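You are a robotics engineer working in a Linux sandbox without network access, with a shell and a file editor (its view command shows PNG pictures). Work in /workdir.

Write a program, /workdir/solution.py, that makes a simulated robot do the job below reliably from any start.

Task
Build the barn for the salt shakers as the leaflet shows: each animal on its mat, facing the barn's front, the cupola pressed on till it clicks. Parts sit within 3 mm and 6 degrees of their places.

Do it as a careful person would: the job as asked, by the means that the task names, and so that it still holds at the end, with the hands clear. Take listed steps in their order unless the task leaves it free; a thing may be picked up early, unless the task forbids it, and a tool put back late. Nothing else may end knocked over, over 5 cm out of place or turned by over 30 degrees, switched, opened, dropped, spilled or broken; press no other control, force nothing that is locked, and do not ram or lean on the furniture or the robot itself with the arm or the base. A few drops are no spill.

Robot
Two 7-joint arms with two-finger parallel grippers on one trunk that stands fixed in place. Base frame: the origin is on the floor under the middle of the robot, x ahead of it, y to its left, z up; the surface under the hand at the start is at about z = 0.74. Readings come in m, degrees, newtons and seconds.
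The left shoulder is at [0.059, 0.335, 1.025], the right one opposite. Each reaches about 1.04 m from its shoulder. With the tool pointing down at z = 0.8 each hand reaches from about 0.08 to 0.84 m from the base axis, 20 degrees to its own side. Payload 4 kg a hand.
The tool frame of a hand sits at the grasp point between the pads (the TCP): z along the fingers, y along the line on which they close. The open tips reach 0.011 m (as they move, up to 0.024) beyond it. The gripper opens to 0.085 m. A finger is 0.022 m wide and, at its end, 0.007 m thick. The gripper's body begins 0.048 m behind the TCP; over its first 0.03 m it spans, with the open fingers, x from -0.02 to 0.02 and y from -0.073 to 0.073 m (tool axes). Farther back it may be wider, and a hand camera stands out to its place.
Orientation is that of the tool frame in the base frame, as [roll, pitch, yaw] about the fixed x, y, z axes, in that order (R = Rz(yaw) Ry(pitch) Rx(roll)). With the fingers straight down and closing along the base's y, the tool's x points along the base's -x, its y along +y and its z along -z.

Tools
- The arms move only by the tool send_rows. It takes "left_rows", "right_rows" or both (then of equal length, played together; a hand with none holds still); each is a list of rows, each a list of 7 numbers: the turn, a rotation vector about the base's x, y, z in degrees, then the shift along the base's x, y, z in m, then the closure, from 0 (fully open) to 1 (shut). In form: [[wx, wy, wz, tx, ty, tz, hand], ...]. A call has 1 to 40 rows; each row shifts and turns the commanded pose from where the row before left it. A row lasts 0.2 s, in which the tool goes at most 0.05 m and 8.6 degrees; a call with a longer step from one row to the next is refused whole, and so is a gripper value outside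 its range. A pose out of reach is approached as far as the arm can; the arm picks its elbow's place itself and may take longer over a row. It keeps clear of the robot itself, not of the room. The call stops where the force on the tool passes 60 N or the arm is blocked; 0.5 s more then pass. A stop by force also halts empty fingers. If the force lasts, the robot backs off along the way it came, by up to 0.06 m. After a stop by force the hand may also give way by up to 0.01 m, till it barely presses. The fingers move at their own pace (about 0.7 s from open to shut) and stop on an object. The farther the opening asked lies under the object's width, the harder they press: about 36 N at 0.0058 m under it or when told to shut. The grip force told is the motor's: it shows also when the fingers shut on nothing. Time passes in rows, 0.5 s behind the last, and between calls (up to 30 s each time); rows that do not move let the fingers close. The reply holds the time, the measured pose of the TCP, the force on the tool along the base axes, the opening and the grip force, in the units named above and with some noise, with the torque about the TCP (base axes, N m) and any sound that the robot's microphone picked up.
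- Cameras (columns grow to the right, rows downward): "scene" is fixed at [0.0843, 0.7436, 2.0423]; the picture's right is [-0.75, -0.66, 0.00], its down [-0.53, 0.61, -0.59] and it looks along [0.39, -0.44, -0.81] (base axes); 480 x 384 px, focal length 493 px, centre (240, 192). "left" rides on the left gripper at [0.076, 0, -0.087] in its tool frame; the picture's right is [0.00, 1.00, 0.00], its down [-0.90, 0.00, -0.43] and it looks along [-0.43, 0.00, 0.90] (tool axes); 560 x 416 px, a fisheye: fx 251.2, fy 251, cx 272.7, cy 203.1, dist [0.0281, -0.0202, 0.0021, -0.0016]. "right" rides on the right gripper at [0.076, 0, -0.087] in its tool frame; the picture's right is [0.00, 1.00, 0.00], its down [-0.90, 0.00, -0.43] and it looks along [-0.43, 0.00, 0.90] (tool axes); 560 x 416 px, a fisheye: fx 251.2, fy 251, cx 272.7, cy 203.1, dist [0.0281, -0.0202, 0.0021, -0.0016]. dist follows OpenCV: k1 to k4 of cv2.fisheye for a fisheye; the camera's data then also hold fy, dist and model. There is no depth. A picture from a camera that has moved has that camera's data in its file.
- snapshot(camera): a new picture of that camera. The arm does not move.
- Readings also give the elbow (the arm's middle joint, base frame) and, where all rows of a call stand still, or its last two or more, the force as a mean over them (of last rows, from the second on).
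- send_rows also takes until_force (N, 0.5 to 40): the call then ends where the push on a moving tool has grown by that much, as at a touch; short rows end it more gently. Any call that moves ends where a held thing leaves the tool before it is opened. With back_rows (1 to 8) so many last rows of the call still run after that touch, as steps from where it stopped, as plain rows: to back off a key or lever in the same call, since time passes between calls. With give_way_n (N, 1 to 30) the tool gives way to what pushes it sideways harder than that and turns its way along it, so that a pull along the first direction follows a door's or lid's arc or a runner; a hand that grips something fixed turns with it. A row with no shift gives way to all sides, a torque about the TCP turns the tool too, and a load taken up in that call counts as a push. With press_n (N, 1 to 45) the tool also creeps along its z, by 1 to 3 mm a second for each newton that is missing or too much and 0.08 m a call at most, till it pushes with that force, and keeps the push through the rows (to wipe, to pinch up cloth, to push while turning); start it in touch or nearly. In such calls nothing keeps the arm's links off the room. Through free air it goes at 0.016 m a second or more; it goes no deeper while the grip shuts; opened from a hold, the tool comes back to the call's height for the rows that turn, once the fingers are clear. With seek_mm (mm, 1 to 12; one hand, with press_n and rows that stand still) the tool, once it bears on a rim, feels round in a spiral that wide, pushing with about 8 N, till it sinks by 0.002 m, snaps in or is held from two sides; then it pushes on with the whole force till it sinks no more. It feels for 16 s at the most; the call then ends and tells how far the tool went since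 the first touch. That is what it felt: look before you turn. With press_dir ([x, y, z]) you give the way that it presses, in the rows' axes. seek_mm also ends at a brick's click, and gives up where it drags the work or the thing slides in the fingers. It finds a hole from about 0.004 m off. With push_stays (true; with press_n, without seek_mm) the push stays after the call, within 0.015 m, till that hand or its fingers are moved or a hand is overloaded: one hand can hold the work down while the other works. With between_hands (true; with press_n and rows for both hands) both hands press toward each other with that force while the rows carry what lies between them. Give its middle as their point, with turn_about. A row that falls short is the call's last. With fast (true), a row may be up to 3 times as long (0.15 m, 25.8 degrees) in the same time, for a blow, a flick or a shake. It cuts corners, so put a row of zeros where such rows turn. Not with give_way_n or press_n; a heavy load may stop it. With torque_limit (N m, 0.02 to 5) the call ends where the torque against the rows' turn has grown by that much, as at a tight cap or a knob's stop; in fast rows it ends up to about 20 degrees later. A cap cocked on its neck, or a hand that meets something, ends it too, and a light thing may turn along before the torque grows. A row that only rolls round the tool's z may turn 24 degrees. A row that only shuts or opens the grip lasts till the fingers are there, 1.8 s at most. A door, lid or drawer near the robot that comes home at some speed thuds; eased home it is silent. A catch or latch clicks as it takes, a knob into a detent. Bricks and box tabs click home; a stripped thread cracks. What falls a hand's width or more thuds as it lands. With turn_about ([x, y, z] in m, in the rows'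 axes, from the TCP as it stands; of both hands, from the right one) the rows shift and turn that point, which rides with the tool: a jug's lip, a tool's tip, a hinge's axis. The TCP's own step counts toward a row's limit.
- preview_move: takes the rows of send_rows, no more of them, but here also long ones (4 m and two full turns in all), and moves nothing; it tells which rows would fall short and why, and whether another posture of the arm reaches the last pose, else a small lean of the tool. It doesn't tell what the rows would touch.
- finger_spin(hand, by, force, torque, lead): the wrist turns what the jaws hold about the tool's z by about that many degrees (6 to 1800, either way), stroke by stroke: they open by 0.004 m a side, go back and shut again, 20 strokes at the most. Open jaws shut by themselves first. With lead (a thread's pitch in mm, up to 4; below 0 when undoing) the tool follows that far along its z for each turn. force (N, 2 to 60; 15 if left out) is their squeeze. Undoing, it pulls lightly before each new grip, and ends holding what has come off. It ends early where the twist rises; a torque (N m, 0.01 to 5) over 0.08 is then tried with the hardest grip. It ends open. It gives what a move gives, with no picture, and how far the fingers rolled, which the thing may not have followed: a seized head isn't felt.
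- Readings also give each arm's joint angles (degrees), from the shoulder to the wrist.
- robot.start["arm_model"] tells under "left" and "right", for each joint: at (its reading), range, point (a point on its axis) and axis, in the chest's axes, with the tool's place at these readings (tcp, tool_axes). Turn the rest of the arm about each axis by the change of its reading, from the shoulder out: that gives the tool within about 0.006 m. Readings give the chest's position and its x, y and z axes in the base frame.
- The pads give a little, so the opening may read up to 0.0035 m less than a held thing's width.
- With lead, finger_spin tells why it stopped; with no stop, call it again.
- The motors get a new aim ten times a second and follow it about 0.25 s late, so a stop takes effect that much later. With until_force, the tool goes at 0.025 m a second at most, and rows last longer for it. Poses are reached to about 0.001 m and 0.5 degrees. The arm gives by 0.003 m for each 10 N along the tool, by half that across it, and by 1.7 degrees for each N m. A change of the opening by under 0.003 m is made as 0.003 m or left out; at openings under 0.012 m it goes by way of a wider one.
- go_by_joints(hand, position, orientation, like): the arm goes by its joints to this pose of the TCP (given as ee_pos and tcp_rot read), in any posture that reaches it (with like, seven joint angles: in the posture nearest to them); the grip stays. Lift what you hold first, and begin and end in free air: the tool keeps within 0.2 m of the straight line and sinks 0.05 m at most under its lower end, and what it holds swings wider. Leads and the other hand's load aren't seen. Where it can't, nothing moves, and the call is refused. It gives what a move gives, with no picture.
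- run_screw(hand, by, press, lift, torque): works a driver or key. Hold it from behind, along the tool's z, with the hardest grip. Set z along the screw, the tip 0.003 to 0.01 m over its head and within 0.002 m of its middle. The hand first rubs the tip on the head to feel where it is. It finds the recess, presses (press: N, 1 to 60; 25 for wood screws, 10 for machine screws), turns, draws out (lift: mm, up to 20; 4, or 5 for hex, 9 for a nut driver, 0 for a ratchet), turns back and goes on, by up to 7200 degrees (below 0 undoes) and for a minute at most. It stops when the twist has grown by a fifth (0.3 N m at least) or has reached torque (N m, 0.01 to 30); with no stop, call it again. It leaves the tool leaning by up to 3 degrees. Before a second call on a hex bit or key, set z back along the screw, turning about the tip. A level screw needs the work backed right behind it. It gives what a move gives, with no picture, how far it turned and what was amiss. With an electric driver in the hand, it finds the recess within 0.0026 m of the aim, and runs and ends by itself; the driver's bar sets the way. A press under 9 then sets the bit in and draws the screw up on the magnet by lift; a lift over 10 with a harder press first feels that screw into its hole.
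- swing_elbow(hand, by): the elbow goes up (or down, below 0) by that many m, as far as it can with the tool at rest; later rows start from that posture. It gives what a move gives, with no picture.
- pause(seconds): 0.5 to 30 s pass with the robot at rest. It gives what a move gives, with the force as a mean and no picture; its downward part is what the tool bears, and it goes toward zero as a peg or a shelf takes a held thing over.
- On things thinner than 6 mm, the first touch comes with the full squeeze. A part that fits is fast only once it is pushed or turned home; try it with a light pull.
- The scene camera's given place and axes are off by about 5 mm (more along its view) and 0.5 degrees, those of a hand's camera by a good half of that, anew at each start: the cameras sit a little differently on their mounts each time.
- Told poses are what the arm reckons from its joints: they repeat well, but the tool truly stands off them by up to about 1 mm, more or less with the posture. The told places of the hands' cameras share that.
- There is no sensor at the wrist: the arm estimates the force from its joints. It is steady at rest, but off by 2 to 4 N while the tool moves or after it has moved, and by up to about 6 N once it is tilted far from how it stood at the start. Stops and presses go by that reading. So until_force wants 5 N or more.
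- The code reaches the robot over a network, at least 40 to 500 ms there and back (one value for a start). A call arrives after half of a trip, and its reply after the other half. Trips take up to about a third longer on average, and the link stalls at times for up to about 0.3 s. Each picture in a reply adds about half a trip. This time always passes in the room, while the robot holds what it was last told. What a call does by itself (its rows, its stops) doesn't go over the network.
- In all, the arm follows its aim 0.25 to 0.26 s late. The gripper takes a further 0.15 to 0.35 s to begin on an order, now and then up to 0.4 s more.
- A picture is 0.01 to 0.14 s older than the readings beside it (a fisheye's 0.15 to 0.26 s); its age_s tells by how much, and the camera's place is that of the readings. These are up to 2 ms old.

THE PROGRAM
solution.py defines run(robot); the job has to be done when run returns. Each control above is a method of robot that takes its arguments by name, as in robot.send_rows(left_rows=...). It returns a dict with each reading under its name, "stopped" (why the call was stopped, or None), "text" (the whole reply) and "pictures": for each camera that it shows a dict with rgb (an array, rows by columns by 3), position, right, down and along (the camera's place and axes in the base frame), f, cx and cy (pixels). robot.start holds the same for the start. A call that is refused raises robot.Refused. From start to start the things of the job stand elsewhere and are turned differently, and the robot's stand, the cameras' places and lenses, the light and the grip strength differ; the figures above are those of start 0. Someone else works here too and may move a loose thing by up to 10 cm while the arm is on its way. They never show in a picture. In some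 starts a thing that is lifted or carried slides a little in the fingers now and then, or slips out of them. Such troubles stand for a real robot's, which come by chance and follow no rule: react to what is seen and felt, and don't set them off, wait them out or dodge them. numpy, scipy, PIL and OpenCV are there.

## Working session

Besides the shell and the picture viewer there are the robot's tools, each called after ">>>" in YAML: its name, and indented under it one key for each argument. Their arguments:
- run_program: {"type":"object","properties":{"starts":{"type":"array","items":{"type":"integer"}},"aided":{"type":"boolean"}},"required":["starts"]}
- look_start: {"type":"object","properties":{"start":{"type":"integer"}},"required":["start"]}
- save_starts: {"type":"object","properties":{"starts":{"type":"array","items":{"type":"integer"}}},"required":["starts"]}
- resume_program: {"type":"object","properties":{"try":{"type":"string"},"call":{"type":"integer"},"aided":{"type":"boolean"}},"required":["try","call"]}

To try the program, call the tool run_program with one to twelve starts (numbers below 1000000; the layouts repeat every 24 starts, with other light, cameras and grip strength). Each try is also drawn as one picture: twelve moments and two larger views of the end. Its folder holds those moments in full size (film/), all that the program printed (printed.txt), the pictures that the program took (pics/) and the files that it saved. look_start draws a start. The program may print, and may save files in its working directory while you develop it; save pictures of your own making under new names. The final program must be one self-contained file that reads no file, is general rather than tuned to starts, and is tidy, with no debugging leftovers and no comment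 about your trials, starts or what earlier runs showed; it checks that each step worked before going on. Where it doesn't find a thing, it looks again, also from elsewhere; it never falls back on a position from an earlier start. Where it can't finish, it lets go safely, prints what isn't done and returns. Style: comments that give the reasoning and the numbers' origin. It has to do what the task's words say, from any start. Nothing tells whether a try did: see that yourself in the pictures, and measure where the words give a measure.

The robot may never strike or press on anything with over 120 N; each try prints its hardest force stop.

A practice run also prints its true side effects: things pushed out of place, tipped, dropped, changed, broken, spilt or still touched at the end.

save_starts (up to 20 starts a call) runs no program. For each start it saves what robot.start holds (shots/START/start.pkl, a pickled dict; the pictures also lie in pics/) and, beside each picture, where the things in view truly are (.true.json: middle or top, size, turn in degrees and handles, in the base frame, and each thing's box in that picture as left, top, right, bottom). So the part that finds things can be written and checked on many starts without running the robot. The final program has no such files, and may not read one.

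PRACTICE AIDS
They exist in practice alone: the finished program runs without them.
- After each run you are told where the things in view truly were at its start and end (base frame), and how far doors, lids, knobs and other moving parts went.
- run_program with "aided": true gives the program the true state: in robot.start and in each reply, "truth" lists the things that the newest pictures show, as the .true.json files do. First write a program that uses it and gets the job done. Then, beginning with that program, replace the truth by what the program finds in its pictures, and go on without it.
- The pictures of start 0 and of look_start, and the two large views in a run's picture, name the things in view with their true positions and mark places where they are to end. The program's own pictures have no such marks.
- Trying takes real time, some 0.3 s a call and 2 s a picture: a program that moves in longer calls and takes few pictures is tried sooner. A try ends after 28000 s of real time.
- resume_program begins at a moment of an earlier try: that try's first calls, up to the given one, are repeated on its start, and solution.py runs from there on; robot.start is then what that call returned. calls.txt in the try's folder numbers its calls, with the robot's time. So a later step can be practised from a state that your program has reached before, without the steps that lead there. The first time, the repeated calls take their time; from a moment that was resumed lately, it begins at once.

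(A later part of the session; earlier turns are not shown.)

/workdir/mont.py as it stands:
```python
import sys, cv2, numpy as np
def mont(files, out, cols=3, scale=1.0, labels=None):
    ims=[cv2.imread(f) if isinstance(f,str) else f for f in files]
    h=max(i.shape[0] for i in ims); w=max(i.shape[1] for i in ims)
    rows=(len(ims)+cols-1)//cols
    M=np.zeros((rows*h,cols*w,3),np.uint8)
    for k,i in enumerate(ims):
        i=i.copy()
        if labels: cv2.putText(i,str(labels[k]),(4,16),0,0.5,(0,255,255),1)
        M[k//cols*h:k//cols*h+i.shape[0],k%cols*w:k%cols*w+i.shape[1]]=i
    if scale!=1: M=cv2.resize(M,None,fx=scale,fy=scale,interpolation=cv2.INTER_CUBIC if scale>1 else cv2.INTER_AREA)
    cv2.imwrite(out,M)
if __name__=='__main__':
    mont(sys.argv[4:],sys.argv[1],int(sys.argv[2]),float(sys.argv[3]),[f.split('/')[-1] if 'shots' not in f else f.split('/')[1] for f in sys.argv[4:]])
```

```bash
cd /workdir; echo == 94; awk '$1>=303 && $1<=345' runs/026_start94/log.txt | cut -c1-190; 
```

```text
== 94
 303  795.3    . l 13 {'until_force': 7} [ 616.9  -76.3 1003.2] F [2.5 0.3 0.6] w6.0 q [  6  58 -61  47  25  74  54] stopped in row 11 (left hand): the force on the tool changed by as much a
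 304  797.0    . l 5  [ 616.3  -75.7 1012.8] F [ 2.3  1.  -1.9] w6.0 q [  6  58 -61  46  24  76  54] 
 305  801.3    . r 18  [ 446.7 -112.6 1000.4] F [-1.7 -0.4  1.8] w85.2 q [ 48   9  -3 120  52  42  14] 
 307  801.3 refit base True p0.72 moved [-1.2 -0.   0.  -0.2] at [573.  -79.6 760.  -96.7]
 307  801.3 measure gable views [307, 306] p0.48 shift [ 2.9 -0.7 -2.9  0.  -2.8  0. ] rel [ 3.1 -0.  53.3  0.4 -2.7  0.1]
 308  807.9    . l 13  [ 619.4  -77.6 1002.6] F [ 2.9  0.7 19.8] w6.0 q [  8  58 -59  45  25  76  54] 
 308  807.9 !! fit_in the left hand stays 17 mm and 1 degrees off its aim
 308  807.9 !!!!! RECOVER gable the left hand stays 17 mm and 1 degrees off its aim
 309  809.5    . r pause  [ 446.4 -112.6 1000.7] F [-1.7 -0.4  1.8] w85.2 q [ 48   9  -3 120  52  42  14] 
 310  813.8    . r 18  [ 369.6 -490.7 1109.5] F [0.8 0.4 1.5] w85.2 q [11  5 44 91 -4 86 62] 
 311  816.2    . l 9  [ 615.3  -76.8 1019.2] F [ 2.3  0.4 -1.2] w6.0 q [ 11  58 -58  38  25  83  54] 
 311  816.2 !! recover the left hand stays 17 mm and 1 degrees off its aim
 311  816.2 !!!!! RECOVER gable the left hand stays 17 mm and 1 degrees off its aim
 312  817.8    . r pause  [ 370.  -490.8 1109.4] F [0.9 0.3 1.6] w85.2 q [11  5 44 91 -4 86 62] 
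 313  820.0    . l 8  [ 616.5  -77.  1036. ] F [ 2.6  0.1 -1.1] w6.0 q [ 10  57 -58  38  24  83  54] 
 314  822.5    . l 11 {'until_force': 7} [ 617.6  -77.1 1003. ] F [3.4 0.2 1.1] w6.0 q [  9  58 -58  43  24  78  54] stopped in row 9 (left hand): the force on the tool changed by as much as
 315  824.2    . l 5  [ 617.   -76.9 1012.6] F [ 2.5  0.4 -1.1] w6.0 q [  9  58 -58  42  24  79  54] 
 316  828.5    . r 18  [ 446.8 -110.7  997.5] F [-1.   0.2  1.9] w85.2 q [ 46   9  -4 120  53  41  13] 
 318  828.5 refit base True p0.71 moved [ 1.  -0.3  0.   0.1] at [572.6 -80.5 760.  -96.7]
 318  828.5 measure gable views [318, 317] p0.42 shift [ 75.5  -0.3  48.6  -0.  -57.5   0. ] rel [ 74.4  -0.  101.1  -0.  -57.4  -0. ]
 319  840.4    . l 40  [ 615.3  -79.2 1003. ] F [1.7 0.  5.4] w6.0 q [ 34  66 -42   4  37 108  59] 
 320  850.6    . l 40  [ 597.1  -70.6 1000. ] F [-1.6 -3.4 21.8] w6.0 q [ 42  68 -36   2  49 113  59] 
 321  853.2    . l 19  [596.2 -66.9 979.1] F [ 0.2 -1.   1.4] w0.0 q [ 43  70 -38   2  54 113  59] stopped in row 8 (left hand): the held thing left the tool; the commanded pose is now the m
 322  854.8    . r pause  [ 446.8 -110.8  997.6] F [-0.5  1.2  1.9] w85.2 q [ 46   9  -4 120  53  41  13] 
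 322  854.8 !! recover the gable has slipped out of the fingers
 322  854.8 !!!!! RECOVER gable the gable has slipped out of the fingers
 323  856.5    . r pause  [ 446.8 -110.8  997.6] F [-0.5  1.3  2.1] w85.2 q [ 46   9  -4 120  53  41  13] 
 324  862.8    . l 27  [ 369.8  490.8 1110.3] F [-0.2 -0.7  0.3] w85.2 q [-59   7 -36  89   4  86  53] 
 325  867.0    . r 18  [ 369.8 -489.9 1109.7] F [-0.3  0.2  0.5] w85.2 q [ 6  5 37 91 -3 85 62] 
 326  871.3    . r 17  [ 587.9 -102.9 1061.8] F [-0.4  1.2  0.1] w85.2 q [ 34  28  22  70 -15  72  30] 
 328  874.5    . r 11  [ 586.6 -269.4  955.4] F [0.  0.2 2.3] w85.2 q [-25  24 -15 116 -71  30  92] 
 330  878.2    . r 14  [ 370.4 -490.4 1110.3] F [-1.4  0.  -0.2] w85.2 q [-16   4  12  90  -1  85  59] 
 331  882.8    . l 19  [453.4  -7.3 968.1] F [ 2.2 -0.8  0. ] w85.2 q [  2  23 -46 110  25  26  41] 
 332  882.8 shows back wall True p0.88
 332  882.8 shows right end wall True p0.87
 332  882.8 shows left end wall True p0.84
 332  882.8 shows right divider True p0.50
 332  882.8 shows left divider True p0.69
 332  882.8 shows right gate True p0.83
 332  882.8 shows middle gate True p0.85
 332  882.8 shows left gate True p0.85
 332  882.8 shows cow True p0.70
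 332  882.8 shows pig True p0.67
 332  882.8 shows rabbit True p0.74
 332  882.8 shows loft True p0.84
 332  882.8 search gable ([],) p0.25 (array([639.2, -71.5, 844.3, -98.2]), array([-0.1, -0.3,  0.9])) cpu 5
 332  882.8 search gable ([],) p0.88 (array([ 733.4, -104. ,  748.5,   58.3]), array([-0.1, -1. ,  0.1])) cpu 12
 332  882.8 shows roof True p0.66
 332  882.8 shows back wall True p0.88
 332  882.8 shows right end wall True p0.87
 332  882.8 shows left end wall True p0.84
 332  882.8 shows right divider True p0.50
 332  882.8 shows left divider True p0.69
 332  882.8 shows right gate True p0.83
 332  882.8 shows middle gate True p0.85
 332  882.8 shows left gate True p0.85
 332  882.8 shows cow True p0.70
 332  882.8 shows pig True p0.67
 332  882.8 shows rabbit True p0.74
 332  882.8 shows loft True p0.86
 332  882.8 ===== gable
 332  882.8 plan gable ('2.4', 'right', array([ 501.5, -336.7,  848.8]))  cpu 1
 333  906.9    . l 19  [ 369.8  490.7 1110.7] F [ 1.4 -0.6  0.5] w85.2 q [-63   8 -41  88   5  86  52] 
 334  912.2    . r 23  [ 711.  -141.8  848.5] F [-1.2  1.2  1. ] w44.5 q [ 27  58  14  52  -1  67 -50] 
 335  912.2 refit gable True p0.79 moved [ 0.2  0.  -0.3  0. ] at [ 733.6 -104.3  748.5 -121.6]
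 335  912.2 GRIP gable right tip [ 50.   -0.3 -18.5] w 30.0 lean 12 open 44 margin 5.4
 336  913.9    . r 4  [ 711.  -141.8  848.6] F [-1.3  1.3  1.2] w44.5 q [ 27  58  14  52  -1  67 -50] 
 337  917.7    . r 16 {'until_force': 7} [ 721.8 -152.2  779. ] F [-1.   1.6  1.6] w44.5 q [ 26  63  14  53  -1  60 -50] 
 338  917.7 refit gable True p0.76 moved [ 0.1  0.  -0.1  0. ] at [ 733.6 -104.5  748.5 -121.4]
 339  919.5    . r 4  [ 721.8 -152.2  779.2] F [-1.3  1.6  1.6] w44.5 q [ 26  63  14  53  -1  60 -50] 
 340  921.7    . r 8 {'until_force': 7} [ 720.3 -152.4  766.4] F [0.3 0.9 0.8] w44.5 q [ 26  64  14  54  -1  58 -50] 
 341  922.6    . r 1  [ 719.9 -152.4  768.8] F [0.1 0.6 1.5] w44.5 q [ 26  64  14  54  -1  58 -50] 
 342  924.3    . r 1  [ 719.9 -152.3  769.1] F [0.  0.6 1.5] w30.0 q [ 26  64  14  54  -1  58 -50] 
 343  925.9    . r 5 {'until_force': 20} [ 719.7 -152.9  784.6] F [ 1.7  1.7 -0.8] w30.0 q [ 26  62  14  54  -1  60 -50] 
 344  931.6    . r 25  [ 468.8 -376.4  934.9] F [1.5 0.  1.2] w30.0 q [-27  32   3  97 -34  75 -12] 
 345  936.4    . r 21 {'until_force': 7} [ 469.  -376.8  836.6] F [ 0.7 -1.7  0.1] w30.0 q [-28  42   2 102 -37  62  -3] 
```

```bash
cd /workdir; echo == 96; awk '/===== owl/{f=1} /===== rail/{f=0} f' runs/026_start96/log.txt | cut -c1-190 | head -120; 
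```

```text
== 96
 377  956.1 ===== owl
 377  956.1 plan owl ('1.0', 'left', None)  cpu 0
 378  962.3    . r 17  [ 369.3 -489.7 1110.1] F [0.3 2.7 2.5] w85.1 q [-17   4  11  90   0  85  58] 
 379  968.8    . l 29  [422.8 -26.7 878.9] F [ 0.5 -1.5  0.2] w54.7 q [ 74  35  34  98  -9  44 -52] 
 380  970.2    . l 4  [423.4 -25.1 877.1] F [ 0.3  0.1 -0.9] w54.7 q [ 74  35  34  99  -9  42 -52] 
 381  970.2 refit owl True p0.59 moved [-0.8  1.   0.   0.6] at [447.3 -19.7 740.  -78.4]
 381  970.2 GRIP owl left tip [ 0.   0.8 47.1] w 34.7 lean 15 open 55 margin 8.0
 382  972.0    . l 4  [424.7 -24.3 876.9] F [ 0.6 -0.1 -0.3] w54.7 q [ 74  35  34  99  -9  43 -52] 
 383  975.6    . l 15 {'until_force': 7} [442.5 -19.3 809.3] F [-0.6 -0.9  0.8] w54.7 q [ 69  42  30 100 -12  33 -49] 
 384  976.9    . l 1  [442.6 -19.3 809.5] F [-0.3 -0.6  1.2] w34.6 q [ 69  42  30 100 -12  34 -50] 
 385  978.5    . l 5 {'until_force': 20} [442.5 -19.8 825.6] F [-0.4  1.2 -0.3] w34.6 q [ 70  41  30 100 -11  36 -50] 
 386  984.6    . l 27  [ 597.6   -0.7 1075.5] F [ 0.4 -2.   0.5] w34.6 q [ 51  40  35  49 -13  83 -36] 
 387  990.3    . l 25 {'until_force': 7} [598.5  -0.8 957.8] F [-0.3 -0.7 -0.3] w34.6 q [ 53  42  33  67 -13  64 -36] 
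 388  995.0    . r 18  [ 685.7 -160.1  931.9] F [-1.1  1.5 -0.7] w85.1 q [ -6  65  -7  36 -37  95  42] 
 390  995.0 refit base True p0.70 moved [-0.2  0.3  0.  -0.3] at [590.8  36.7 760.  -79.8]
 390  995.0 measure owl views [390, 389] p0.47 shift [-2.5 16.2 -4.5 26.7  0.4 -0.1] rel [-2.9 17.3 21.9 26.8  0.4  0.3]
 391 1007.0    . l 40  [614.1  -0.4 961.7] F [ 1.2  0.5 -1.4] w34.6 q [ 32  61  23  24 -25 104 -35] 
 392 1009.3    . l 8  [616.2  -1.1 962.2] F [ 0.   0.6 -0.2] w34.6 q [ 28  68  21   8 -28 114 -39] 
 393 1010.8    . l 4  [617.    0.  963.7] F [ 0.2 -1.5 -0.9] w34.6 q [ 28  69  21   3 -29 117 -40] 
 395 1010.8 refit base True p0.70 moved [ 0.5  0.4  0.  -0.2] at [591.3  36.2 760.  -79.9]
 395 1010.8 measure owl views [395, 394] p0.45 shift [ 0.5  2.4  0.2  2.9  0.4 -0.3] rel [ 0.4  2.1 26.5  2.9  0.2  0.1]
 395 1010.8 !! fit_in the owl has swung so far in the fingers that they would knock something
 395 1010.8 !!!!! RECOVER owl the owl has swung so far in the fingers that they would knock something
 396 1016.0    . r pause  [ 685.7 -160.1  932. ] F [-1.   2.4 -1.2] w85.1 q [ -6  65  -7  36 -37  95  42] 
 397 1020.3    . r 18  [ 370.5 -490.4 1110. ] F [-0.8  0.6 -1.2] w85.1 q [-18   5  11  90  -1  85  59] 
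 398 1022.7    . l 8  [597.   12.1 979.2] F [-0.2  1.6 -0.8] w34.6 q [ 29  62  20  17 -28 113 -36] 
 399 1024.4    . l 7 {'until_force': 7} [606.7   7.5 970.6] F [ 0.1  0.2 -0.1] w34.6 q [ 27  68  19   4 -29 119 -40] left hand out of reach, approached as far as the arm can: row 4 (row 4: j
 400 1029.3    . r 20  [485.5 -49.2 943.9] F [ 0.6  0.  -1.9] w85.1 q [  7  19 -18 120 -60  15 -21] 
 402 1029.3 refit base True p0.71 moved [ 1.1 -0.1  0.  -0.4] at [591.4  35.1 760.  -80.3]
 402 1029.3 measure owl views [402, 401] p0.44 shift [  3.8 -23.3   7.9 -31.8  -3.4   1.1] rel [ -5.6 -33.4  41.8 -31.7  -3.4   1.5]
 403 1041.4    . l 40  [594.8   3.7 975.4] F [ 0.5 -0.6  1.2] w34.6 q [ 48  44  29  58 -13  76 -34] 
 404 1045.5    . l 17  [590.8   2.2 976.2] F [-0.2 -0.1 -0.3] w34.6 q [ 55  41  32  67  -8  65 -38] 
 404 1045.5 !! recover the left hand stays 16 mm and 0 degrees off its aim
 404 1045.5 !!!!! RECOVER owl the left hand stays 16 mm and 0 degrees off its aim
 405 1047.2    . r pause  [485.5 -49.2 943.9] F [-0.5  2.1 -0.6] w85.1 q [  7  20 -18 120 -60  15 -21] 
 406 1048.7    . r 5  [ 483.9  -50.3 1058.7] F [-3.3 -1.1 -1.8] w85.8 q [ 23   7   2 109 -36  35 -51] right hand out of reach, approached as far as the arm can: row 4 (row 4: the arm would m
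 407 1048.7 REFUSED go_by_joints it found no way there; nothing moved
 407 1048.7 !! recover the robot refused go_by_joints: it found no way there; nothing moved
 407 1048.7 !!!!! RECOVER owl the robot refused go_by_joints: it found no way there; nothing moved
 408 1050.5    . r pause  [ 484.9  -50.  1060.3] F [-3.3  0.8 -0.8] w84.8 q [ 23   7   2 109 -36  35 -50] 
 409 1051.4    . r 2  [ 484.9  -50.  1060.3] F [-3.3  0.9 -0.9] w84.8 q [ 23   7   2 109 -36  35 -50] right hand out of reach, approached as far as the arm can: row 1 (row 1: the arm would m
 410 1057.7    . r go_by_joints  [ 369.4 -490.4 1109.5] F [ 0.2  1.9 -0.3] w85.1 q [-23   5   5  90   0  85  58] 
 411 1060.8    . l 12  [ 600.3   -5.6 1065.2] F [ 0.2 -2.  -1.6] w34.6 q [ 52  41  32  50  -7  81 -38] 
 412 1062.2    . l 4  [ 601.    -3.6 1065.6] F [-0.4 -0.8 -1.2] w34.6 q [ 52  40  32  51  -8  81 -37] 
 413 1067.1    . l 21 {'until_force': 7} [601.3  -3.9 965.9] F [ 0.6 -0.7 -0.2] w34.6 q [ 53  43  30  65  -8  65 -38] 
 414 1071.4    . r 16  [ 539.3 -172.1  932.7] F [-0.6  2.2 -0.9] w85.1 q [-22  28 -22 119 -73  32  58] 
 416 1071.4 refit base True p0.73 moved [-1.4 -0.3  0.   0.5] at [590.9  36.4 760.  -79.8]
 416 1071.4 measure owl views [416, 415] p0.50 shift [-1.3  4.   1.   2.2  0.3  2.3] rel [ 0.1  4.5 27.6  2.4  0.1  1.7]
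 417 1076.8    . l 8  [600.1  -4.1 964.5] F [ 1.1  0.6 -0.3] w34.6 q [ 51  43  29  64  -9  66 -36] 
 418 1079.9    . l 12 {'until_force': 8} [600.3  -3.2 938.3] F [ 1.2 -0.8 -0.3] w34.6 q [ 51  44  28  67  -9  62 -36] 
 418 1079.9 lower True above -0.4
 419 1079.9 refit base True p0.72 moved [ 1.8  0.   0.  -0. ] at [591.3  34.7 760.  -79.8]
 420 1081.6    . l 1  [600.4  -3.6 938.6] F [ 0.6 -0.4  0.1] w55.0 q [ 51  44  28  66  -9  63 -36] 
 421 1084.5    . l 11  [ 582.7   -8.7 1006.2] F [-0.7 -0.2  0.6] w55.0 q [ 53  40  29  61  -7  72 -37] 
 423 1084.5 refit base True p0.79 moved [-1.8  0.1  0.   0. ] at [591.   36.4 760.  -79.8]
 423 1084.5 measure owl views [423, 422] p0.64 shift [-0.8  1.1  0.6 -1.2 -1.4 -2.3] rel [-0.8  1.8  0.3 -0.9 -1.8 -2.5]
 423 1084.5 ===== owl
 423 1084.5 plan owl ('1.0', 'left', None)  cpu 0
 424 1090.0    . r 16  [ 370.  -489.7 1110.1] F [1.8 0.6 1. ] w85.1 q [-26   5   1  90   0  86  58] 
 425 1091.6    . l 5  [ 582.9    0.7 1000.7] F [ 0.6 -0.2  0.7] w55.0 q [ 51  38  29  66 -11  67 -34] 
 426 1091.6 refit base True p0.77 moved [2. 0. 0. 0.] at [591.4  34.4 760.  -79.8]
 426 1091.6 shows owl True p0.64
 426 1091.6 GRIP owl left tip [ 0.   0.8 47.1] w 34.7 lean 14 open 55 margin 8.0
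 427 1093.5    . l 4  [ 583.1   -1.4 1000.2] F [ 0.6 -0.5  0.4] w55.0 q [ 51  38  29  66 -11  67 -34] 
 428 1097.4    . l 16 {'until_force': 7} [599.7  -1.3 932.6] F [0.3 0.3 0.1] w55.0 q [ 49  42  27  70 -12  59 -33] 
 429 1097.4 refit base True p0.70 moved [ 0.   0.1  0.  -0.1] at [591.5  34.4 760.  -79.8]
 430 1099.8    . l 1  [599.6  -1.2 933.2] F [0.4 0.3 0.4] w33.9 q [ 49  42  27  70 -12  59 -33] 
 431 1101.5    . l 5 {'until_force': 20} [599.5  -1.6 948.8] F [-1.  -0.1 -0.1] w33.9 q [ 49  42  27  69 -12  61 -33] 
 432 1105.2    . l 15  [ 596.7   -5.6 1073.9] F [-0.8  1.2 -1.1] w33.9 q [ 49  40  29  49  -9  83 -38] 
 433 1110.6    . l 24 {'until_force': 7} [597.4  -5.  958.7] F [-0.1 -0.3  1.1] w33.9 q [ 51  42  29  66 -10  64 -38] 
 434 1115.4    . r 18  [ 686.  -164.   932.2] F [-1.2  2.3 -0.5] w85.1 q [ -8  66 -14  35 -31  94  40] 
 436 1115.4 refit base True p0.71 moved [-2.1 -0.3  0.   0. ] at [590.8  36.5 760.  -79.8]
 436 1115.4 measure owl views [436, 435] p0.49 shift [-4.7 47.5 38.1 77.8  1.2  3.3] rel [-2.5 47.8 64.2 77.9  1.1  3.5]
 436 1115.4 !! fit_in the owl has swung so far in the fingers that they would knock something
 436 1115.4 !!!!! RECOVER owl the owl has swung so far in the fingers that they would knock something
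 437 1120.5    . r pause  [ 686.  -164.   932.2] F [-1.3  2.3 -0.5] w85.1 q [ -8  66 -14  35 -31  94  40] 
 438 1124.8    . r 18  [ 369.6 -490.1 1109.9] F [ 0.4  0.2 -0.1] w85.1 q [-27   5   0  90   0  86  58] 
 438 1124.8 !! recover there is no clear way for the left hand
 438 1124.8 !!!!! RECOVER owl there is no clear way for the left hand
 439 1126.5    . r pause  [ 369.7 -490.1 1109.9] F [ 0.4  0.3 -0.1] w85.1 q [-27   5   0  90   0  86  58] 
 439 1126.5 !! recover there is no clear way for the left hand
 439 1126.5 !!!!! RECOVER owl there is no clear way for the left hand
 440 1128.2    . r pause  [ 369.7 -490.1 1109.9] F [0.3 0.3 0. ] w85.1 q [-27   5   0  90   0  86  58] 
 440 1128.2 !! recover there is no clear way for the left hand
 440 1128.2 !!!!! RECOVER owl there is no clear way for the left hand
 441 1129.9    . r pause  [ 369.7 -490.1 1109.9] F [ 0.5  0.3 -0.1] w85.1 q [-27   5   0  90   0  86  58] 
 441 1129.9 !! recover there is no clear way for the left hand
 441 1129.9 !!!!! RECOVER owl there is no clear way for the left hand
 442 1131.6    . r pause  [ 369.7 -490.1 1109.9] F [ 0.5  0.3 -0.1] w85.1 q [-27   5   0  90   0  86  58] 
 442 1131.6 !! recover there is no clear way for the left hand
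 442 1131.6 !!!!! RECOVER owl there is no clear way for the left hand
 443 1133.5    . r pause  [ 369.7 -490.1 1109.9] F [ 0.5  0.3 -0.1] w85.1 q [-27   5   0  90   0  86  58] 
 444 1137.5    . l 16  [ 430.6  -23.6 1042.3] F [ 1.8 -0.1  1.3] w33.9 q [ 72  24  32  81  -1  69 -53] 
 445 1146.1    . l 40 {'until_force': 7} [431.6 -23.7 845.7] F [ 0.6 -0.2  0.5] w33.9 q [ 70  38  28 100  -7  38 -53] 
 446 1148.2    . l 7 {'until_force': 7} [431.3 -24.2 816.3] F [ 1.2 -0.7  0.2] w33.9 q [ 69  41  27 101  -8  34 -52] 
 447 1149.5    . l 9 {'until_force': 7} [430.9 -24.1 811.6] F [1.2 0.5 1.9] w33.9 q [ 69  41  27 101  -8  33 -52] stopped in row 4 (left hand): the force on the tool changed by as much as wa
 448 1150.8    . l 1  [430.9 -24.1 811.6] F [1.5 0.2 1.5] w41.6 q [ 69  41  27 101  -8  33 -52] 
 449 1153.7    . l 11  [413.5 -27.  879.6] F [0.5 0.1 0.8] w41.6 q [ 73  34  30  99  -5  43 -55] 
 449 1153.7 !! recover the owl had to be put down
 449 1153.7 !!!!! RECOVER owl the owl had to be put down
 450 1155.3    . r pause  [ 369.6 -490.1 1109.9] F [0.6 0.6 0.1] w85.1 q [-27   5   0  90   0  86  58] 
 451 1160.0    . l 20  [ 369.4  489.8 1109.5] F [-0.5 -1.5  1.2] w85.1 q [26  6 60 91 -5 86 65] 
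 452 1163.4    . l go_by_joints  [ 370.2  489.9 1110. ] F [ 0.5 -1.5 -0.6] w85.1 q [-22   5   6  90   0  86  58] 
 453 1167.8    . r 18  [418.7 -36.4 942.8] F [-0.3  1.5  1.1] w85.1 q [ 23  21 -24 106  16  43 -12] 
 455 1172.6    . r 19  [ 380.6 -185.1  850.4] F [-1.4  3.  -0.7] w85.1 q [-54  82 -63 105   3  57  91] 
 457 1177.7    . r 21  [ 369.1 -489.2 1110.3] F [0.3 2.  0.6] w85.1 q [-73   9 -54  89   8  86  49] 
 458 1183.5    . l 25  [382.2 113.8 887.4] F [ 1.5 -0.8  1.6] w85.1 q [ 25  17 -25 130  56  28  76] 
 459 1183.5 shows back wall True p0.75
 459 1183.5 shows right gate True p0.81
 459 1183.5 shows middle gate True p0.78
 459 1183.5 shows loft True p0.78
 459 1183.5 shows gable True p0.87
 459 1183.5 search owl ([],) p0.82 (array([436. , -21.7, 740. , -78.5]), array([0., 0., 1.])) cpu 1
 459 1183.5 shows back wall True p0.75
 459 1183.5 shows right gate True p0.81
 459 1183.5 shows middle gate True p0.78
 459 1183.5 shows loft True p0.78
 459 1183.5 shows gable True p0.87
 459 1183.5 ===== owl
 459 1183.5 plan owl ('1.0', 'left', None)  cpu 0
```

```bash
cd /workdir; echo == 101; grep -v "   \. " runs/026_start101/log.txt | awk '/===== right end wall/{exit} 1' | tail -n +13 | cut -c1-190 | head -130; 
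```

```text
== 101
  20   48.0 ===== lay_base
  20   48.0 plan cow ('0.2', 'left', None)  cpu 0
  23   88.8 refit cow True p0.75 moved [-2.   0.3  0.   0.8] at [616.2 -12.4 740.  -94.9]
  23   88.8 refit owl True p0.82 moved [-1.2  0.5  0.  -4.8] at [ 580.2   59.4  740.  -118.8]
  23   88.8 GRIP cow left tip [-0.   5.  18.2] w 29.5 lean 0 open 50 margin 8.0
  33  113.7 measure cow views [33, 32] p0.56 shift [ 0.  -2.5  0.4 -0.1 -0.2 -0.3] rel 
  35  120.3 lower True above 0.3
  39  124.8 refit cow True p0.74 moved [-0.2  0.9  0.   0.5] at [705.6 112.4 740.   -9.5]
  39  124.8 plan pig ('0.0', 'right', None)  cpu 0
  44  143.6 refit pig True p0.78 moved [-0.7 -0.5  0.   3.4] at [ 508.5    9.8  740.  -133.3]
  44  143.6 refit owl True p0.85 moved [ 0.9 -1.   0.   0.6] at [ 578.8   59.1  740.  -118.2]
  44  143.6 GRIP pig right tip [0.  2.  7.8] w 30.0 lean 0 open 50 margin 7.7
  55  174.7 measure pig views [55, 54] p0.63 shift [ 0.1 -1.5  0.4 -0.7  0.3  0.4] rel 
  57  181.2 lower True above 0.4
  61  185.4 refit pig True p0.80 moved [ 0.5  0.4  0.  -1.3] at [ 463.9 -239.9  740.   -11.2]
  61  185.4 plan hen ('0.0', 'right', None)  cpu 0
  64  197.5 refit hen True p0.85 moved [0.6 0.2 0.  6. ] at [448.2 -95.1 740.  157. ]
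  64  197.5 GRIP hen right tip [  0.  -12.8  39.6] w 15.8 lean 0 open 36 margin 8.0
  74  225.7 measure hen views [74, 73] p0.61 shift [ 1.3 -1.4 -0.8 -0.1 -1.4  0.8] rel 
  76  232.4 lower True above -0.4
  80  236.9 refit hen True p0.77 moved [-0.4 -0.3  0.   1.1] at [ 595.3 -483.   740.    -9. ]
  80  236.9 plan owl ('0.0', 'left', None)  cpu 0
  84  250.3 refit owl True p0.66 moved [-0.8  0.8  0.  -0. ] at [ 579.9   59.4  740.  -118.2]
  84  250.3 GRIP owl left tip [-0.   2.5 14.4] w 40.4 lean 0 open 60 margin 8.0
  93  269.3 measure owl views [93, 92] p0.71 shift [ 1.  -1.6 -0.5 -0.2 -0.8  2. ] rel 
  95  276.9 lower True above -0.2
  99  281.5 refit owl True p0.74 moved [-0.1  0.9  0.  -0.4] at [ 619.    45.1  740.  -100.4]
  99  281.5 plan base ('2.9', 'left', None)  cpu 0
 102  294.4 refit base True p0.93 moved [ 1.5  0.   0.  -0. ] at [848.4  22.5 760.   34. ]
 102  294.4 GRIP base left tip [-83.2  -6.1  -3.1] w 74.2 lean 24 open 76 margin 8.0
 106  301.8 refit base True p0.92 moved [0.4 0.4 0.  0. ] at [848.5  23.1 760.   34. ]
 117  331.6 measure base views [117, 116] p0.73 shift [ 1.4  1.  -0.4 -0.5 -0.1 -0. ] rel 
 120  341.1 lower False above 4.2
 125  347.8 measure base views [125, 124] p0.73 shift [ 0.2 -0.5 -0.2  4.   0.1 -0. ] rel 
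 125  347.8 !! lay_base the base has swung so far in the fingers that they would knock something
 125  347.8 !!!!! RECOVER base the base has swung so far in the fingers that they would knock something
 132  365.2 measure base views [132, 131] p0.69 shift [ 0.   0.2  0.1 -0.1  0.  -0. ] rel 
 132  365.2 !! recover the base has swung so far in the fingers that they would knock something
 132  365.2 !!!!! RECOVER base the base has swung so far in the fingers that they would knock something
 139  383.1 measure base views [139, 138] p0.74 shift [-0.1 -0.3  0.1  0.1  0.1 -0.1] rel 
 139  383.1 !! recover the base has swung so far in the fingers that they would knock something
 139  383.1 !!!!! RECOVER base the base has swung so far in the fingers that they would knock something
 146  401.1 measure base views [146, 145] p0.70 shift [-0.1  0.2 -0.3 -0.1 -0.   0. ] rel 
 146  401.1 !! recover the base has swung so far in the fingers that they would knock something
 146  401.1 !!!!! RECOVER base the base has swung so far in the fingers that they would knock something
 153  430.2 measure base views [153, 152] p0.77 shift [-1.  -1.4 -0.7 -0.1  0.3  0. ] rel 
 155  438.6 lower True above -0.2
 159  443.9 refit base True p0.91 moved [-0.1 -0.6  0.   0.1] at [848.1  21.1 760.   34.1]
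 159  443.9 ===== lay_base
 159  443.9 plan base ('3.0', 'left', None)  cpu 0
 162  452.5 refit base True p0.93 moved [0.2 0.3 0.  0.1] at [848.   21.5 760.   34.2]
 162  452.5 GRIP base left tip [-83.2  -6.1  -3.1] w 74.2 lean 24 open 76 margin 8.0
 165  458.4 refit base True p0.92 moved [0.4 0.3 0.  0. ] at [848.2  21.9 760.   34.2]
 173  480.5 !! lay_base the base has slipped out of the fingers
 173  480.5 !!!!! RECOVER base the base has slipped out of the fingers
 187  522.2 search base ([],) p0.57 (array([458.1, -21. , 760. , -99.6]), array([0., 0., 1.])) cpu 1
 187  522.2 ===== lay_base
 187  522.2 ===== back wall
 187  522.2 plan back wall ('0.9', 'left', None)  cpu 0
 189  529.0 refit rack True p0.83 moved [-1.4  0.4  0.  -0.1] at [619.6 330.9 756.  -84.9]
 189  529.0 shows back wall True p0.82
 189  529.0 GRIP back wall left tip [ 0.  0. 68.] w 8.0 lean 0 open 22 margin 7.0
 192  534.7 refit rack True p0.83 moved [-0.2  0.2  0.  -0. ] at [619.8 331.1 756.  -84.9]
 199  555.3 refit base True p0.70 moved [0.  0.4 0.  0.5] at [458.5 -21.1 760.  -99.1]
 199  555.3 measure back wall views [199, 198] p0.87 shift [ 0.6  0.6 -6.3  0.  -0.4 -0. ] rel [ 1.4  0.2 17.9 -0.  -0.4 -0.3]
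 203  562.8 refit base False p0.67 moved [-0.  0.  0. -0.] at [458.5 -21.1 760.  -99.1]
 203  562.8 !! measure the base is not where it was
 203  562.8 !! fit_in the base is not where it was
 203  562.8 !!!!! RECOVER back wall the base is not where it was
 213  593.0 search base ([],) p0.53 (array([466.6, -21.3, 760. ,  81.2]), array([0., 0., 1.])) cpu 2
 219  614.7 refit base False p0.45 moved [ 0. -0.  0. -0.] at [466.6 -21.3 760.   81.2]
 219  614.7 !! measure the base is not where it was
 219  614.7 !! recover the base is not where it was
 219  614.7 !!!!! RECOVER back wall the base is not where it was
 229  642.9 search base ([],) p0.56 (array([458.5, -20.4, 760. , -98.4]), array([0., 0., 1.])) cpu 2
 235  666.2 refit base True p0.69 moved [ 0.7  0.   0.  -0.6] at [458.4 -21.1 760.  -99. ]
 235  666.2 measure back wall views [235, 234] p0.87 shift [ 0.2 -0.  -6.2 -0.  -0.2  0. ] rel [-0.4 -0.5 19.7 -0.1 -0.   0.2]
 238  672.2 refit base False p0.67 moved [-0.  0.  0. -0.] at [458.4 -21.1 760.  -99. ]
 238  672.2 !! measure the base is not where it was
 238  672.2 !! recover the base is not where it was
 238  672.2 !!!!! RECOVER back wall the base is not where it was
 245  685.7 search base ([],) p0.52 (array([467.6, -22.1, 760. ,  81.2]), array([0., 0., 1.])) cpu 1
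 251  707.7 refit base False p0.45 moved [ 0. -0.  0.  0.] at [467.6 -22.1 760.   81.2]
 251  707.7 !! measure the base is not where it was
 251  707.7 !! recover the base is not where it was
 251  707.7 !!!!! RECOVER back wall the base is not where it was
 261  732.8 search base ([],) p0.58 (array([458.9, -20. , 760. , -98.7]), array([0., 0., 1.])) cpu 2
 267  759.5 refit rack True p0.83 moved [ 0.3 -0.5  0.  -0.1] at [619.3 330.8 756.  -85. ]
 267  759.5 measure back wall views [267, 266] p0.90 shift [ 0.1 -0.2 -6.4 -0.   0.2 -0. ] rel [-400.7  180.2   16.6   -0.     0.2   13.6]
 270  764.9 refit rack True p0.83 moved [ 0.  0.  0. -0.] at [619.4 330.7 756.  -85. ]
 270  764.9 measure back wall views [270, 269] p0.91 shift [ 0.  -0.1 -0.  -0.   0.  -0. ] rel [-400.6  180.3   22.7   -0.     0.3   13.6]
 272  773.4 lower True above 0.1
 273  773.4 refit rack True p0.80 moved [-0.3  0.4  0.   0. ] at [619.7 331.1 756.  -85. ]
 278  779.8 refit rack True p0.84 moved [ 0.3 -0.4  0.  -0. ] at [619.3 330.7 756.  -85. ]
 278  779.8 measure back wall views [278, 277] p0.86 shift [ 0.2  0.5  0.1  0.1 -0.2 -0.1] rel [-400.4  181.    -3.8    0.1   -0.1   13.4]
 278  779.8 ===== back wall
 278  779.8 plan back wall ('0.9', 'left', None)  cpu 0
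 281  789.0 refit rack True p0.82 moved [-0.   0.2  0.   0. ] at [619.6 330.8 756.  -84.9]
 281  789.0 shows back wall True p0.82
 281  789.0 GRIP back wall left tip [ 0.  0. 68.] w 8.0 lean 0 open 22 margin 6.5
 284  794.8 refit rack True p0.82 moved [-0.2  0.2  0.  -0. ] at [619.8 331.  756.  -84.9]
 291  815.5 refit base True p0.68 moved [ 1.1 -0.   0.  -0.4] at [458.7 -21.  760.  -99. ]
 291  815.5 measure back wall views [291, 290] p0.87 shift [-0.  -0.1 -0.3  0.   0.1  0. ] rel [-1.   1.4 24.6  0.3 -0.1  0.3]
 294  840.8 lower False above 7.8
 300  848.8 refit base True p0.80 moved [-0.9 -2.4  0.   0.4] at [456.4 -19.8 760.  -98.6]
 300  848.8 measure back wall views [300, 299] p0.89 shift [-0.1  0.6  1.  -0.  -0.2  0. ] rel [ 2.   2.5 26.7 -0.  -0.4 -0.2]
 302  857.6 lower True above 0.3
 303  857.6 refit base True p0.83 moved [ 0.1 -0.3  0.   0. ] at [456.1 -19.8 760.  -98.6]
 307  862.4 refit base True p0.79 moved [ 0.  0.  0. -0.] at [456.1 -19.8 760.  -98.6]
 307  862.4 measure back wall views [307, 306] p0.87 shift [ 0.3 -1.5 -0.3 -0.9 -0.2 -0.1] rel [-0.  -0.8 -0.  -0.7 -0.3  0.2]
```

```bash
cd /workdir; awk '/===== gable/{f=1} f && $1<=308' runs/026_start94/log.txt | cut -c1-200; cat dev/lab.py | head -120
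```

```text
 292  764.9 ===== gable
 292  764.9 plan gable ('0.8', 'left', None)  cpu 0
 293  770.5    . r 18  [ 370.1 -491.3 1109.5] F [-0.7  1.7  1.5] w85.2 q [13  5 45 91 -4 86 63] 
 294  776.0    . l 24  [599.4 287.9 910.6] F [ 1.4  0.1 -0.2] w26.4 q [-42  59 -66  77  24  66  75] 
 295  777.4    . l 4  [601.5 288.4 910.6] F [3.2 0.1 0.3] w26.4 q [-41  59 -66  76  24  67  75] 
 296  777.4 refit rack True p0.78 moved [-0.7  0.2  0.  -0.1] at [526.4 245.  756.  -90. ]
 296  777.4 shows gable True p0.74
 296  777.4 GRIP gable left tip [ 3.5  0.  72.9] w 6.0 lean 30 open 26 margin 8.0
 297  779.2    . l 4  [601.5 288.4 910.7] F [3.1 0.2 0.3] w26.4 q [-41  59 -66  76  24  67  75] 
 298  783.0    . l 16 {'until_force': 7} [601.6 254.  850.4] F [ 2.5 -0.2  0. ] w26.4 q [-38  63 -62  82  27  57  73] 
 299  783.0 refit rack True p0.78 moved [-0.  -0.3  0.  -0. ] at [526.1 245.  756.  -90. ]
 300  784.8    . l 1  [601.5 254.2 850.5] F [ 1.5  0.  -0.6] w6.0 q [-38  63 -62  82  27  57  73] 
 301  786.5    . l 5 {'until_force': 20} [601.8 254.5 867.4] F [ 2.   0.1 -2.7] w6.0 q [-38  62 -63  81  26  59  73] 
 302  792.5    . l 27  [ 617.1  -76.  1042.4] F [ 2.7  0.8 -0.8] w6.0 q [  8  57 -60  40  23  80  55] 
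 303  795.3    . l 13 {'until_force': 7} [ 616.9  -76.3 1003.2] F [2.5 0.3 0.6] w6.0 q [  6  58 -61  47  25  74  54] stopped in row 11 (left hand): the force on the tool changed by as much as was aske
 304  797.0    . l 5  [ 616.3  -75.7 1012.8] F [ 2.3  1.  -1.9] w6.0 q [  6  58 -61  46  24  76  54] 
 305  801.3    . r 18  [ 446.7 -112.6 1000.4] F [-1.7 -0.4  1.8] w85.2 q [ 48   9  -3 120  52  42  14] 
 307  801.3 refit base True p0.72 moved [-1.2 -0.   0.  -0.2] at [573.  -79.6 760.  -96.7]
 307  801.3 measure gable views [307, 306] p0.48 shift [ 2.9 -0.7 -2.9  0.  -2.8  0. ] rel [ 3.1 -0.  53.3  0.4 -2.7  0.1]
 308  807.9    . l 13  [ 619.4  -77.6 1002.6] F [ 2.9  0.7 19.8] w6.0 q [  8  58 -59  45  25  76  54] 
 308  807.9 !! fit_in the left hand stays 17 mm and 1 degrees off its aim
 308  807.9 !!!!! RECOVER gable the left hand stays 17 mm and 1 degrees off its aim
"dev helpers on top of the src pieces"
import glob,pickle,json,sys,time,os
os.environ.setdefault('OMP_NUM_THREADS','1'); os.environ.setdefault('OPENBLAS_NUM_THREADS','1')
sys.path.insert(0,'/workdir')
for _f in sorted(glob.glob('/workdir/src/*.py')): exec(compile(open(_f).read(),_f,'exec'))
from mont import mont
np.set_printoptions(precision=2,suppress=True,linewidth=200)
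def told_cam(c):
    R=np.array([c['right'],c['down'],c['along']]).T; U,_,V=np.linalg.svd(R)
    return frame(np.array(c['position'])*1000,U@V)
def d6(d): return frame(d[:3],spin(np.array(d[3:6],float)))
def to6(T): return np.r_[T[:3,3],Rotation.from_matrix(T[:3,:3]).as_rotvec(degrees=True)]
def survey_pics(n): return pickle.load(open(glob.glob(f'/workdir/runs/00[89]_start{n}/shots.pkl')[0],'rb'))
def shots(r): return pickle.load(open(f'/workdir/runs/{r}/shots.pkl','rb'))
def xyy(T): return np.array([*T[:3,3],heading(T)])
def view_of(pic,target,half,n):
    o=pic.camera[:3,3]; d=norm(target-o); p=2*half/d/n
    return View(aimed(o,np.array(target,float)),p,-p*(n-1)/2,-p*(n-1)/2,n,n)
def outline(view,things):
    col,near,own=draw(view,things)
    l=np.log(col+10); e=np.zeros(near.shape,bool)
    e[:,1:]|=(np.abs(l[:,1:]-l[:,:-1]).max(2)>0.07)|(np.abs(near[:,1:]-near[:,:-1])>0.02*near[:,1:]); e[1:]|=(np.abs(l[1:]-l[:-1]).max(2)>0.07)|(np.abs(near[1:]-near[:-1])>0.02*near[1:])
    return e,col
def overlay(pic,things,target,half,n=300,gamma=0.8,view=None,both=False,alpha=0.6):
    v=view or view_of(pic,target,half,n); rgb,_=v.take(pic); im=np.clip(255*(np.maximum(rgb,0)/255)**gamma,0,255)
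    e,col=outline(v,things+pic.riders); raw=im.copy(); im[e]=im[e]*(1-alpha)+alpha*np.array([0,255,255])
    if both: im=np.vstack([raw,np.clip(255*(col/255)**gamma,0,255),im]) if both==2 else np.vstack([raw,im])
    return np.uint8(im[...,::-1])
def shape_fit(build,p0,sig,views,iters=6,times=2,verbose=True,step=None,blur=1.15,freeze=None):
    """build(p,k) -> (things, others, picture) for view k. views: list of View. sig: prior sd per parameter"""
    p=np.array(p0,float); sig=np.array(sig,float); free=np.flatnonzero(sig)
    step=np.minimum(sig*0.3,np.where(sig>=8,2.0,0.3)) if step is None else np.array(step,float)
    def rend(p,k,full=False):
        th,ot,pic,v=build(p,k,views[k]); col,near,own=draw(v.finer(times),th+ot)
        e=edges(cv2.resize(col,(v.width,v.height),interpolation=cv2.INTER_AREA),blur)
        if not full: return e
        own=cv2.resize(own,(v.width,v.height),interpolation=cv2.INTER_NEAREST_EXACT); near=cv2.resize(near,(v.width,v.height),interpolation=cv2.INTER_NEAREST_EXACT)
        mine=(own>=0)&(own<len(th)); rgb,inside=v.take(pic); sp=cv2.dilate(near*mine,np.ones((7,7),np.uint8))
        return e,edges(rgb,0.8),(sp>0)&~grown(~inside|((near*~mine>1.04*sp)&(sp>0)),3)
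    for it in range(iters):
        H=np.zeros((len(free),)*2); g=np.zeros(len(free)); S=np.zeros(3)
        for k in range(len(views)):
            e,s,m=rend(p,k,True); B=lambda a:cv2.GaussianBlur(a,(0,0),2.5)
            es,ee,ss=B((e*s).sum(2)),B((e*e).sum(2)),B((s*s).sum(2))
            gain=np.clip(es/(ee+0.02),0,1.3); w=1/(0.1+np.maximum(ss-gain*es,0)); m&=ee>0.05
            gw=(gain*np.sqrt(w))[m][:,None]; r=((s-gain[...,None]*e)[m]*np.sqrt(w[m])[:,None]).ravel()
            S+=[(e*s)[m].sum(),(e*e)[m].sum(),(s*s)[m].sum()]
            J=np.zeros((len(free),len(r)),np.float32)
            for j,i in enumerate(free):
                if freeze and freeze(i,k): continue
                a=p.copy(); a[i]+=step[i]; b=p.copy(); b[i]-=step[i]
                J[j]=((rend(a,k)-rend(b,k))[m]*gw).ravel()/(2*step[i])
            H+=J@J.T; g+=J@r
        H=H/60+np.diag(1/sig[free]**2); g=g/60-(p-p0)[free]/sig[free]**2
        d=np.linalg.solve(H,g); d=np.clip(d*1.2,-4*step[free],4*step[free]); p[free]+=d
        if verbose: print(it,'score %.3f'%(S[0]/np.sqrt(S[1]*S[2])),'max step %.2f'%np.abs(d/step[free]).max(),flush=True)
    sd=np.zeros(len(p)); sd[free]=np.sqrt(np.diag(np.linalg.inv(H)))
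    return p,sd
I4=np.eye(4); DOWN=pose(pitch=180)
CAL=pickle.load(open('/workdir/dev/calib.pkl','rb'))
CAL[(15,'right')]=np.load('/workdir/dev/c15r.npy')[:6]
def mk(c,n,blur=0.8):
    T=told_cam(c); w=c.get('width',0.0852)*1000; w=OPEN if w>84 else round(w)
    return Picture(c,T@d6(CAL[(n,c['hand'])]),[(gripper(w),T@inv(MOUNT))],blur)
def truth(S):
    o={}
    for c in S:
        for t in c.get('truth') or []:
            if t not in o.setdefault(t['name'],[]): o[t['name']].append(t)
    return o
def tpose(t,z): return pose(t['centre'][0]*1000,t['centre'][1]*1000,z,t['yaw'])
import re
class Snip:
    "source with «value» or «value|sd» marks; the snippet must set PARTS=[(shape,pose)..]"
    def __init__(s,src):
        s.bits=re.split('«(.*?)»',src); m=[b.split('|') for b in s.bits[1::2]]
        s.p=np.array([float(a[0]) for a in m]); s.sig=np.array([float(a[1]) if len(a)>1 else 2. for a in m]); s.cache={}
    def text(s,p,nd=None,marks=False):
        b=list(s.bits)
        f=lambda v:repr(float(v)) if nd is None else ('%g'%(round(v,nd)+0))
        b[1::2]=[('«%s|%g»'%(f(v),g) if marks else f(v)) for v,g in zip(p,s.sig)]
        return ''.join(b)
    def make(s,p=None):
        p=s.p if p is None else p; k=p.tobytes()
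        if k not in s.cache:
            if len(s.cache)>400: s.cache.clear()
            env=dict(globals()); exec(s.text(p),env); s.cache[k]=env['PARTS']
        return s.cache[k]
def snip_fit(sn,pics,poses,views,others=None,iters=4,times=2,blur=1.1):
    def build(p,k,v): return [(s,poses[k]@q) for s,q in sn.make(p)],(others[k] if others else [])+pics[k].riders,pics[k],v
    sn.p,sd=shape_fit(build,sn.p,sn.sig,views,iters=iters,times=times,blur=blur); return sd
def auto_view(pic,parts,T,c=1): return Match(pic,[(s,T@q) for s,q in parts],[],c).view
def colours(pics,things_k,views):
    "median seen colour for each drawn colour, relative to the table/ref"
    acc={}
    for p,th,v in zip(pics,things_k,views):
        col,near,own=draw(v,th+p.riders); flat=draw(v,[(Shape(*s.solids,shaded=False),T) for s,T in th]+p.riders)[0]; rgb,ins=v.take(p)
        key=(flat@[65536,256,1]).astype(int)
        for k in np.unique(key):
            m=cv2.erode(np.uint8((key==k)&ins),np.ones((2,2),np.uint8))>0
            if m.sum()>3: acc.setdefault(k,[]).append(rgb[m]/(col[m]/flat[m]))
    return {(k>>16,(k>>8)&255,k&255):np.median(np.concatenate(v),0) for k,v in acc.items()}
def model_fit(name,pics,T0,rounds=2,freedom=(30,30,1,.5,.5,30),iters=2,times=1,others=None,joint=False,show=None):
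    sn=Snip(open(f'/workdir/dev/s_{name}.txt').read())
    for r in range(rounds):
        if joint: poses=[fit(sn.make(),T0,pics,others or [],freedom=freedom).pose]*len(pics)
        else: poses=[fit(sn.make(),T0,[p],others or [],freedom=freedom).pose for p in pics]
        views=[auto_view(p,sn.make(),T) for p,T in zip(pics,poses)]
        sd=snip_fit(sn,pics,poses,views,others=[others]*len(pics) if others else None,iters=iters,times=times)
    print(sn.text(sn.p,1)); print(sd); print(np.mean([xyy(T) for T in poses],0),np.std([xyy(T) for T in poses],0))
    open(f'/workdir/dev/s_{name}.out','w').write(sn.text(sn.p,2,True))
    th=[[(s,T@q) for s,q in sn.make()]+(others or []) for T in poses]
    c=colours(pics,th,views)
    for k,v in c.items(): print(tuple(map(int,k)),v.round())
    return sn,poses,th
def pix_ray(p,u,v):
    L=p.lens; x=(u+.5-L['cx'])/L['f']; y=(v+.5-L['cy'])/L['fy']; td=math.hypot(x,y); t=td
    for _ in range(8): t=td/np.polyval([*L['dist'][::-1],1],t*t)
    return p.camera[:3,:3]@[math.sin(t)*x/td,math.sin(t)*y/td,math.cos(t)]
def triang(obs):
```

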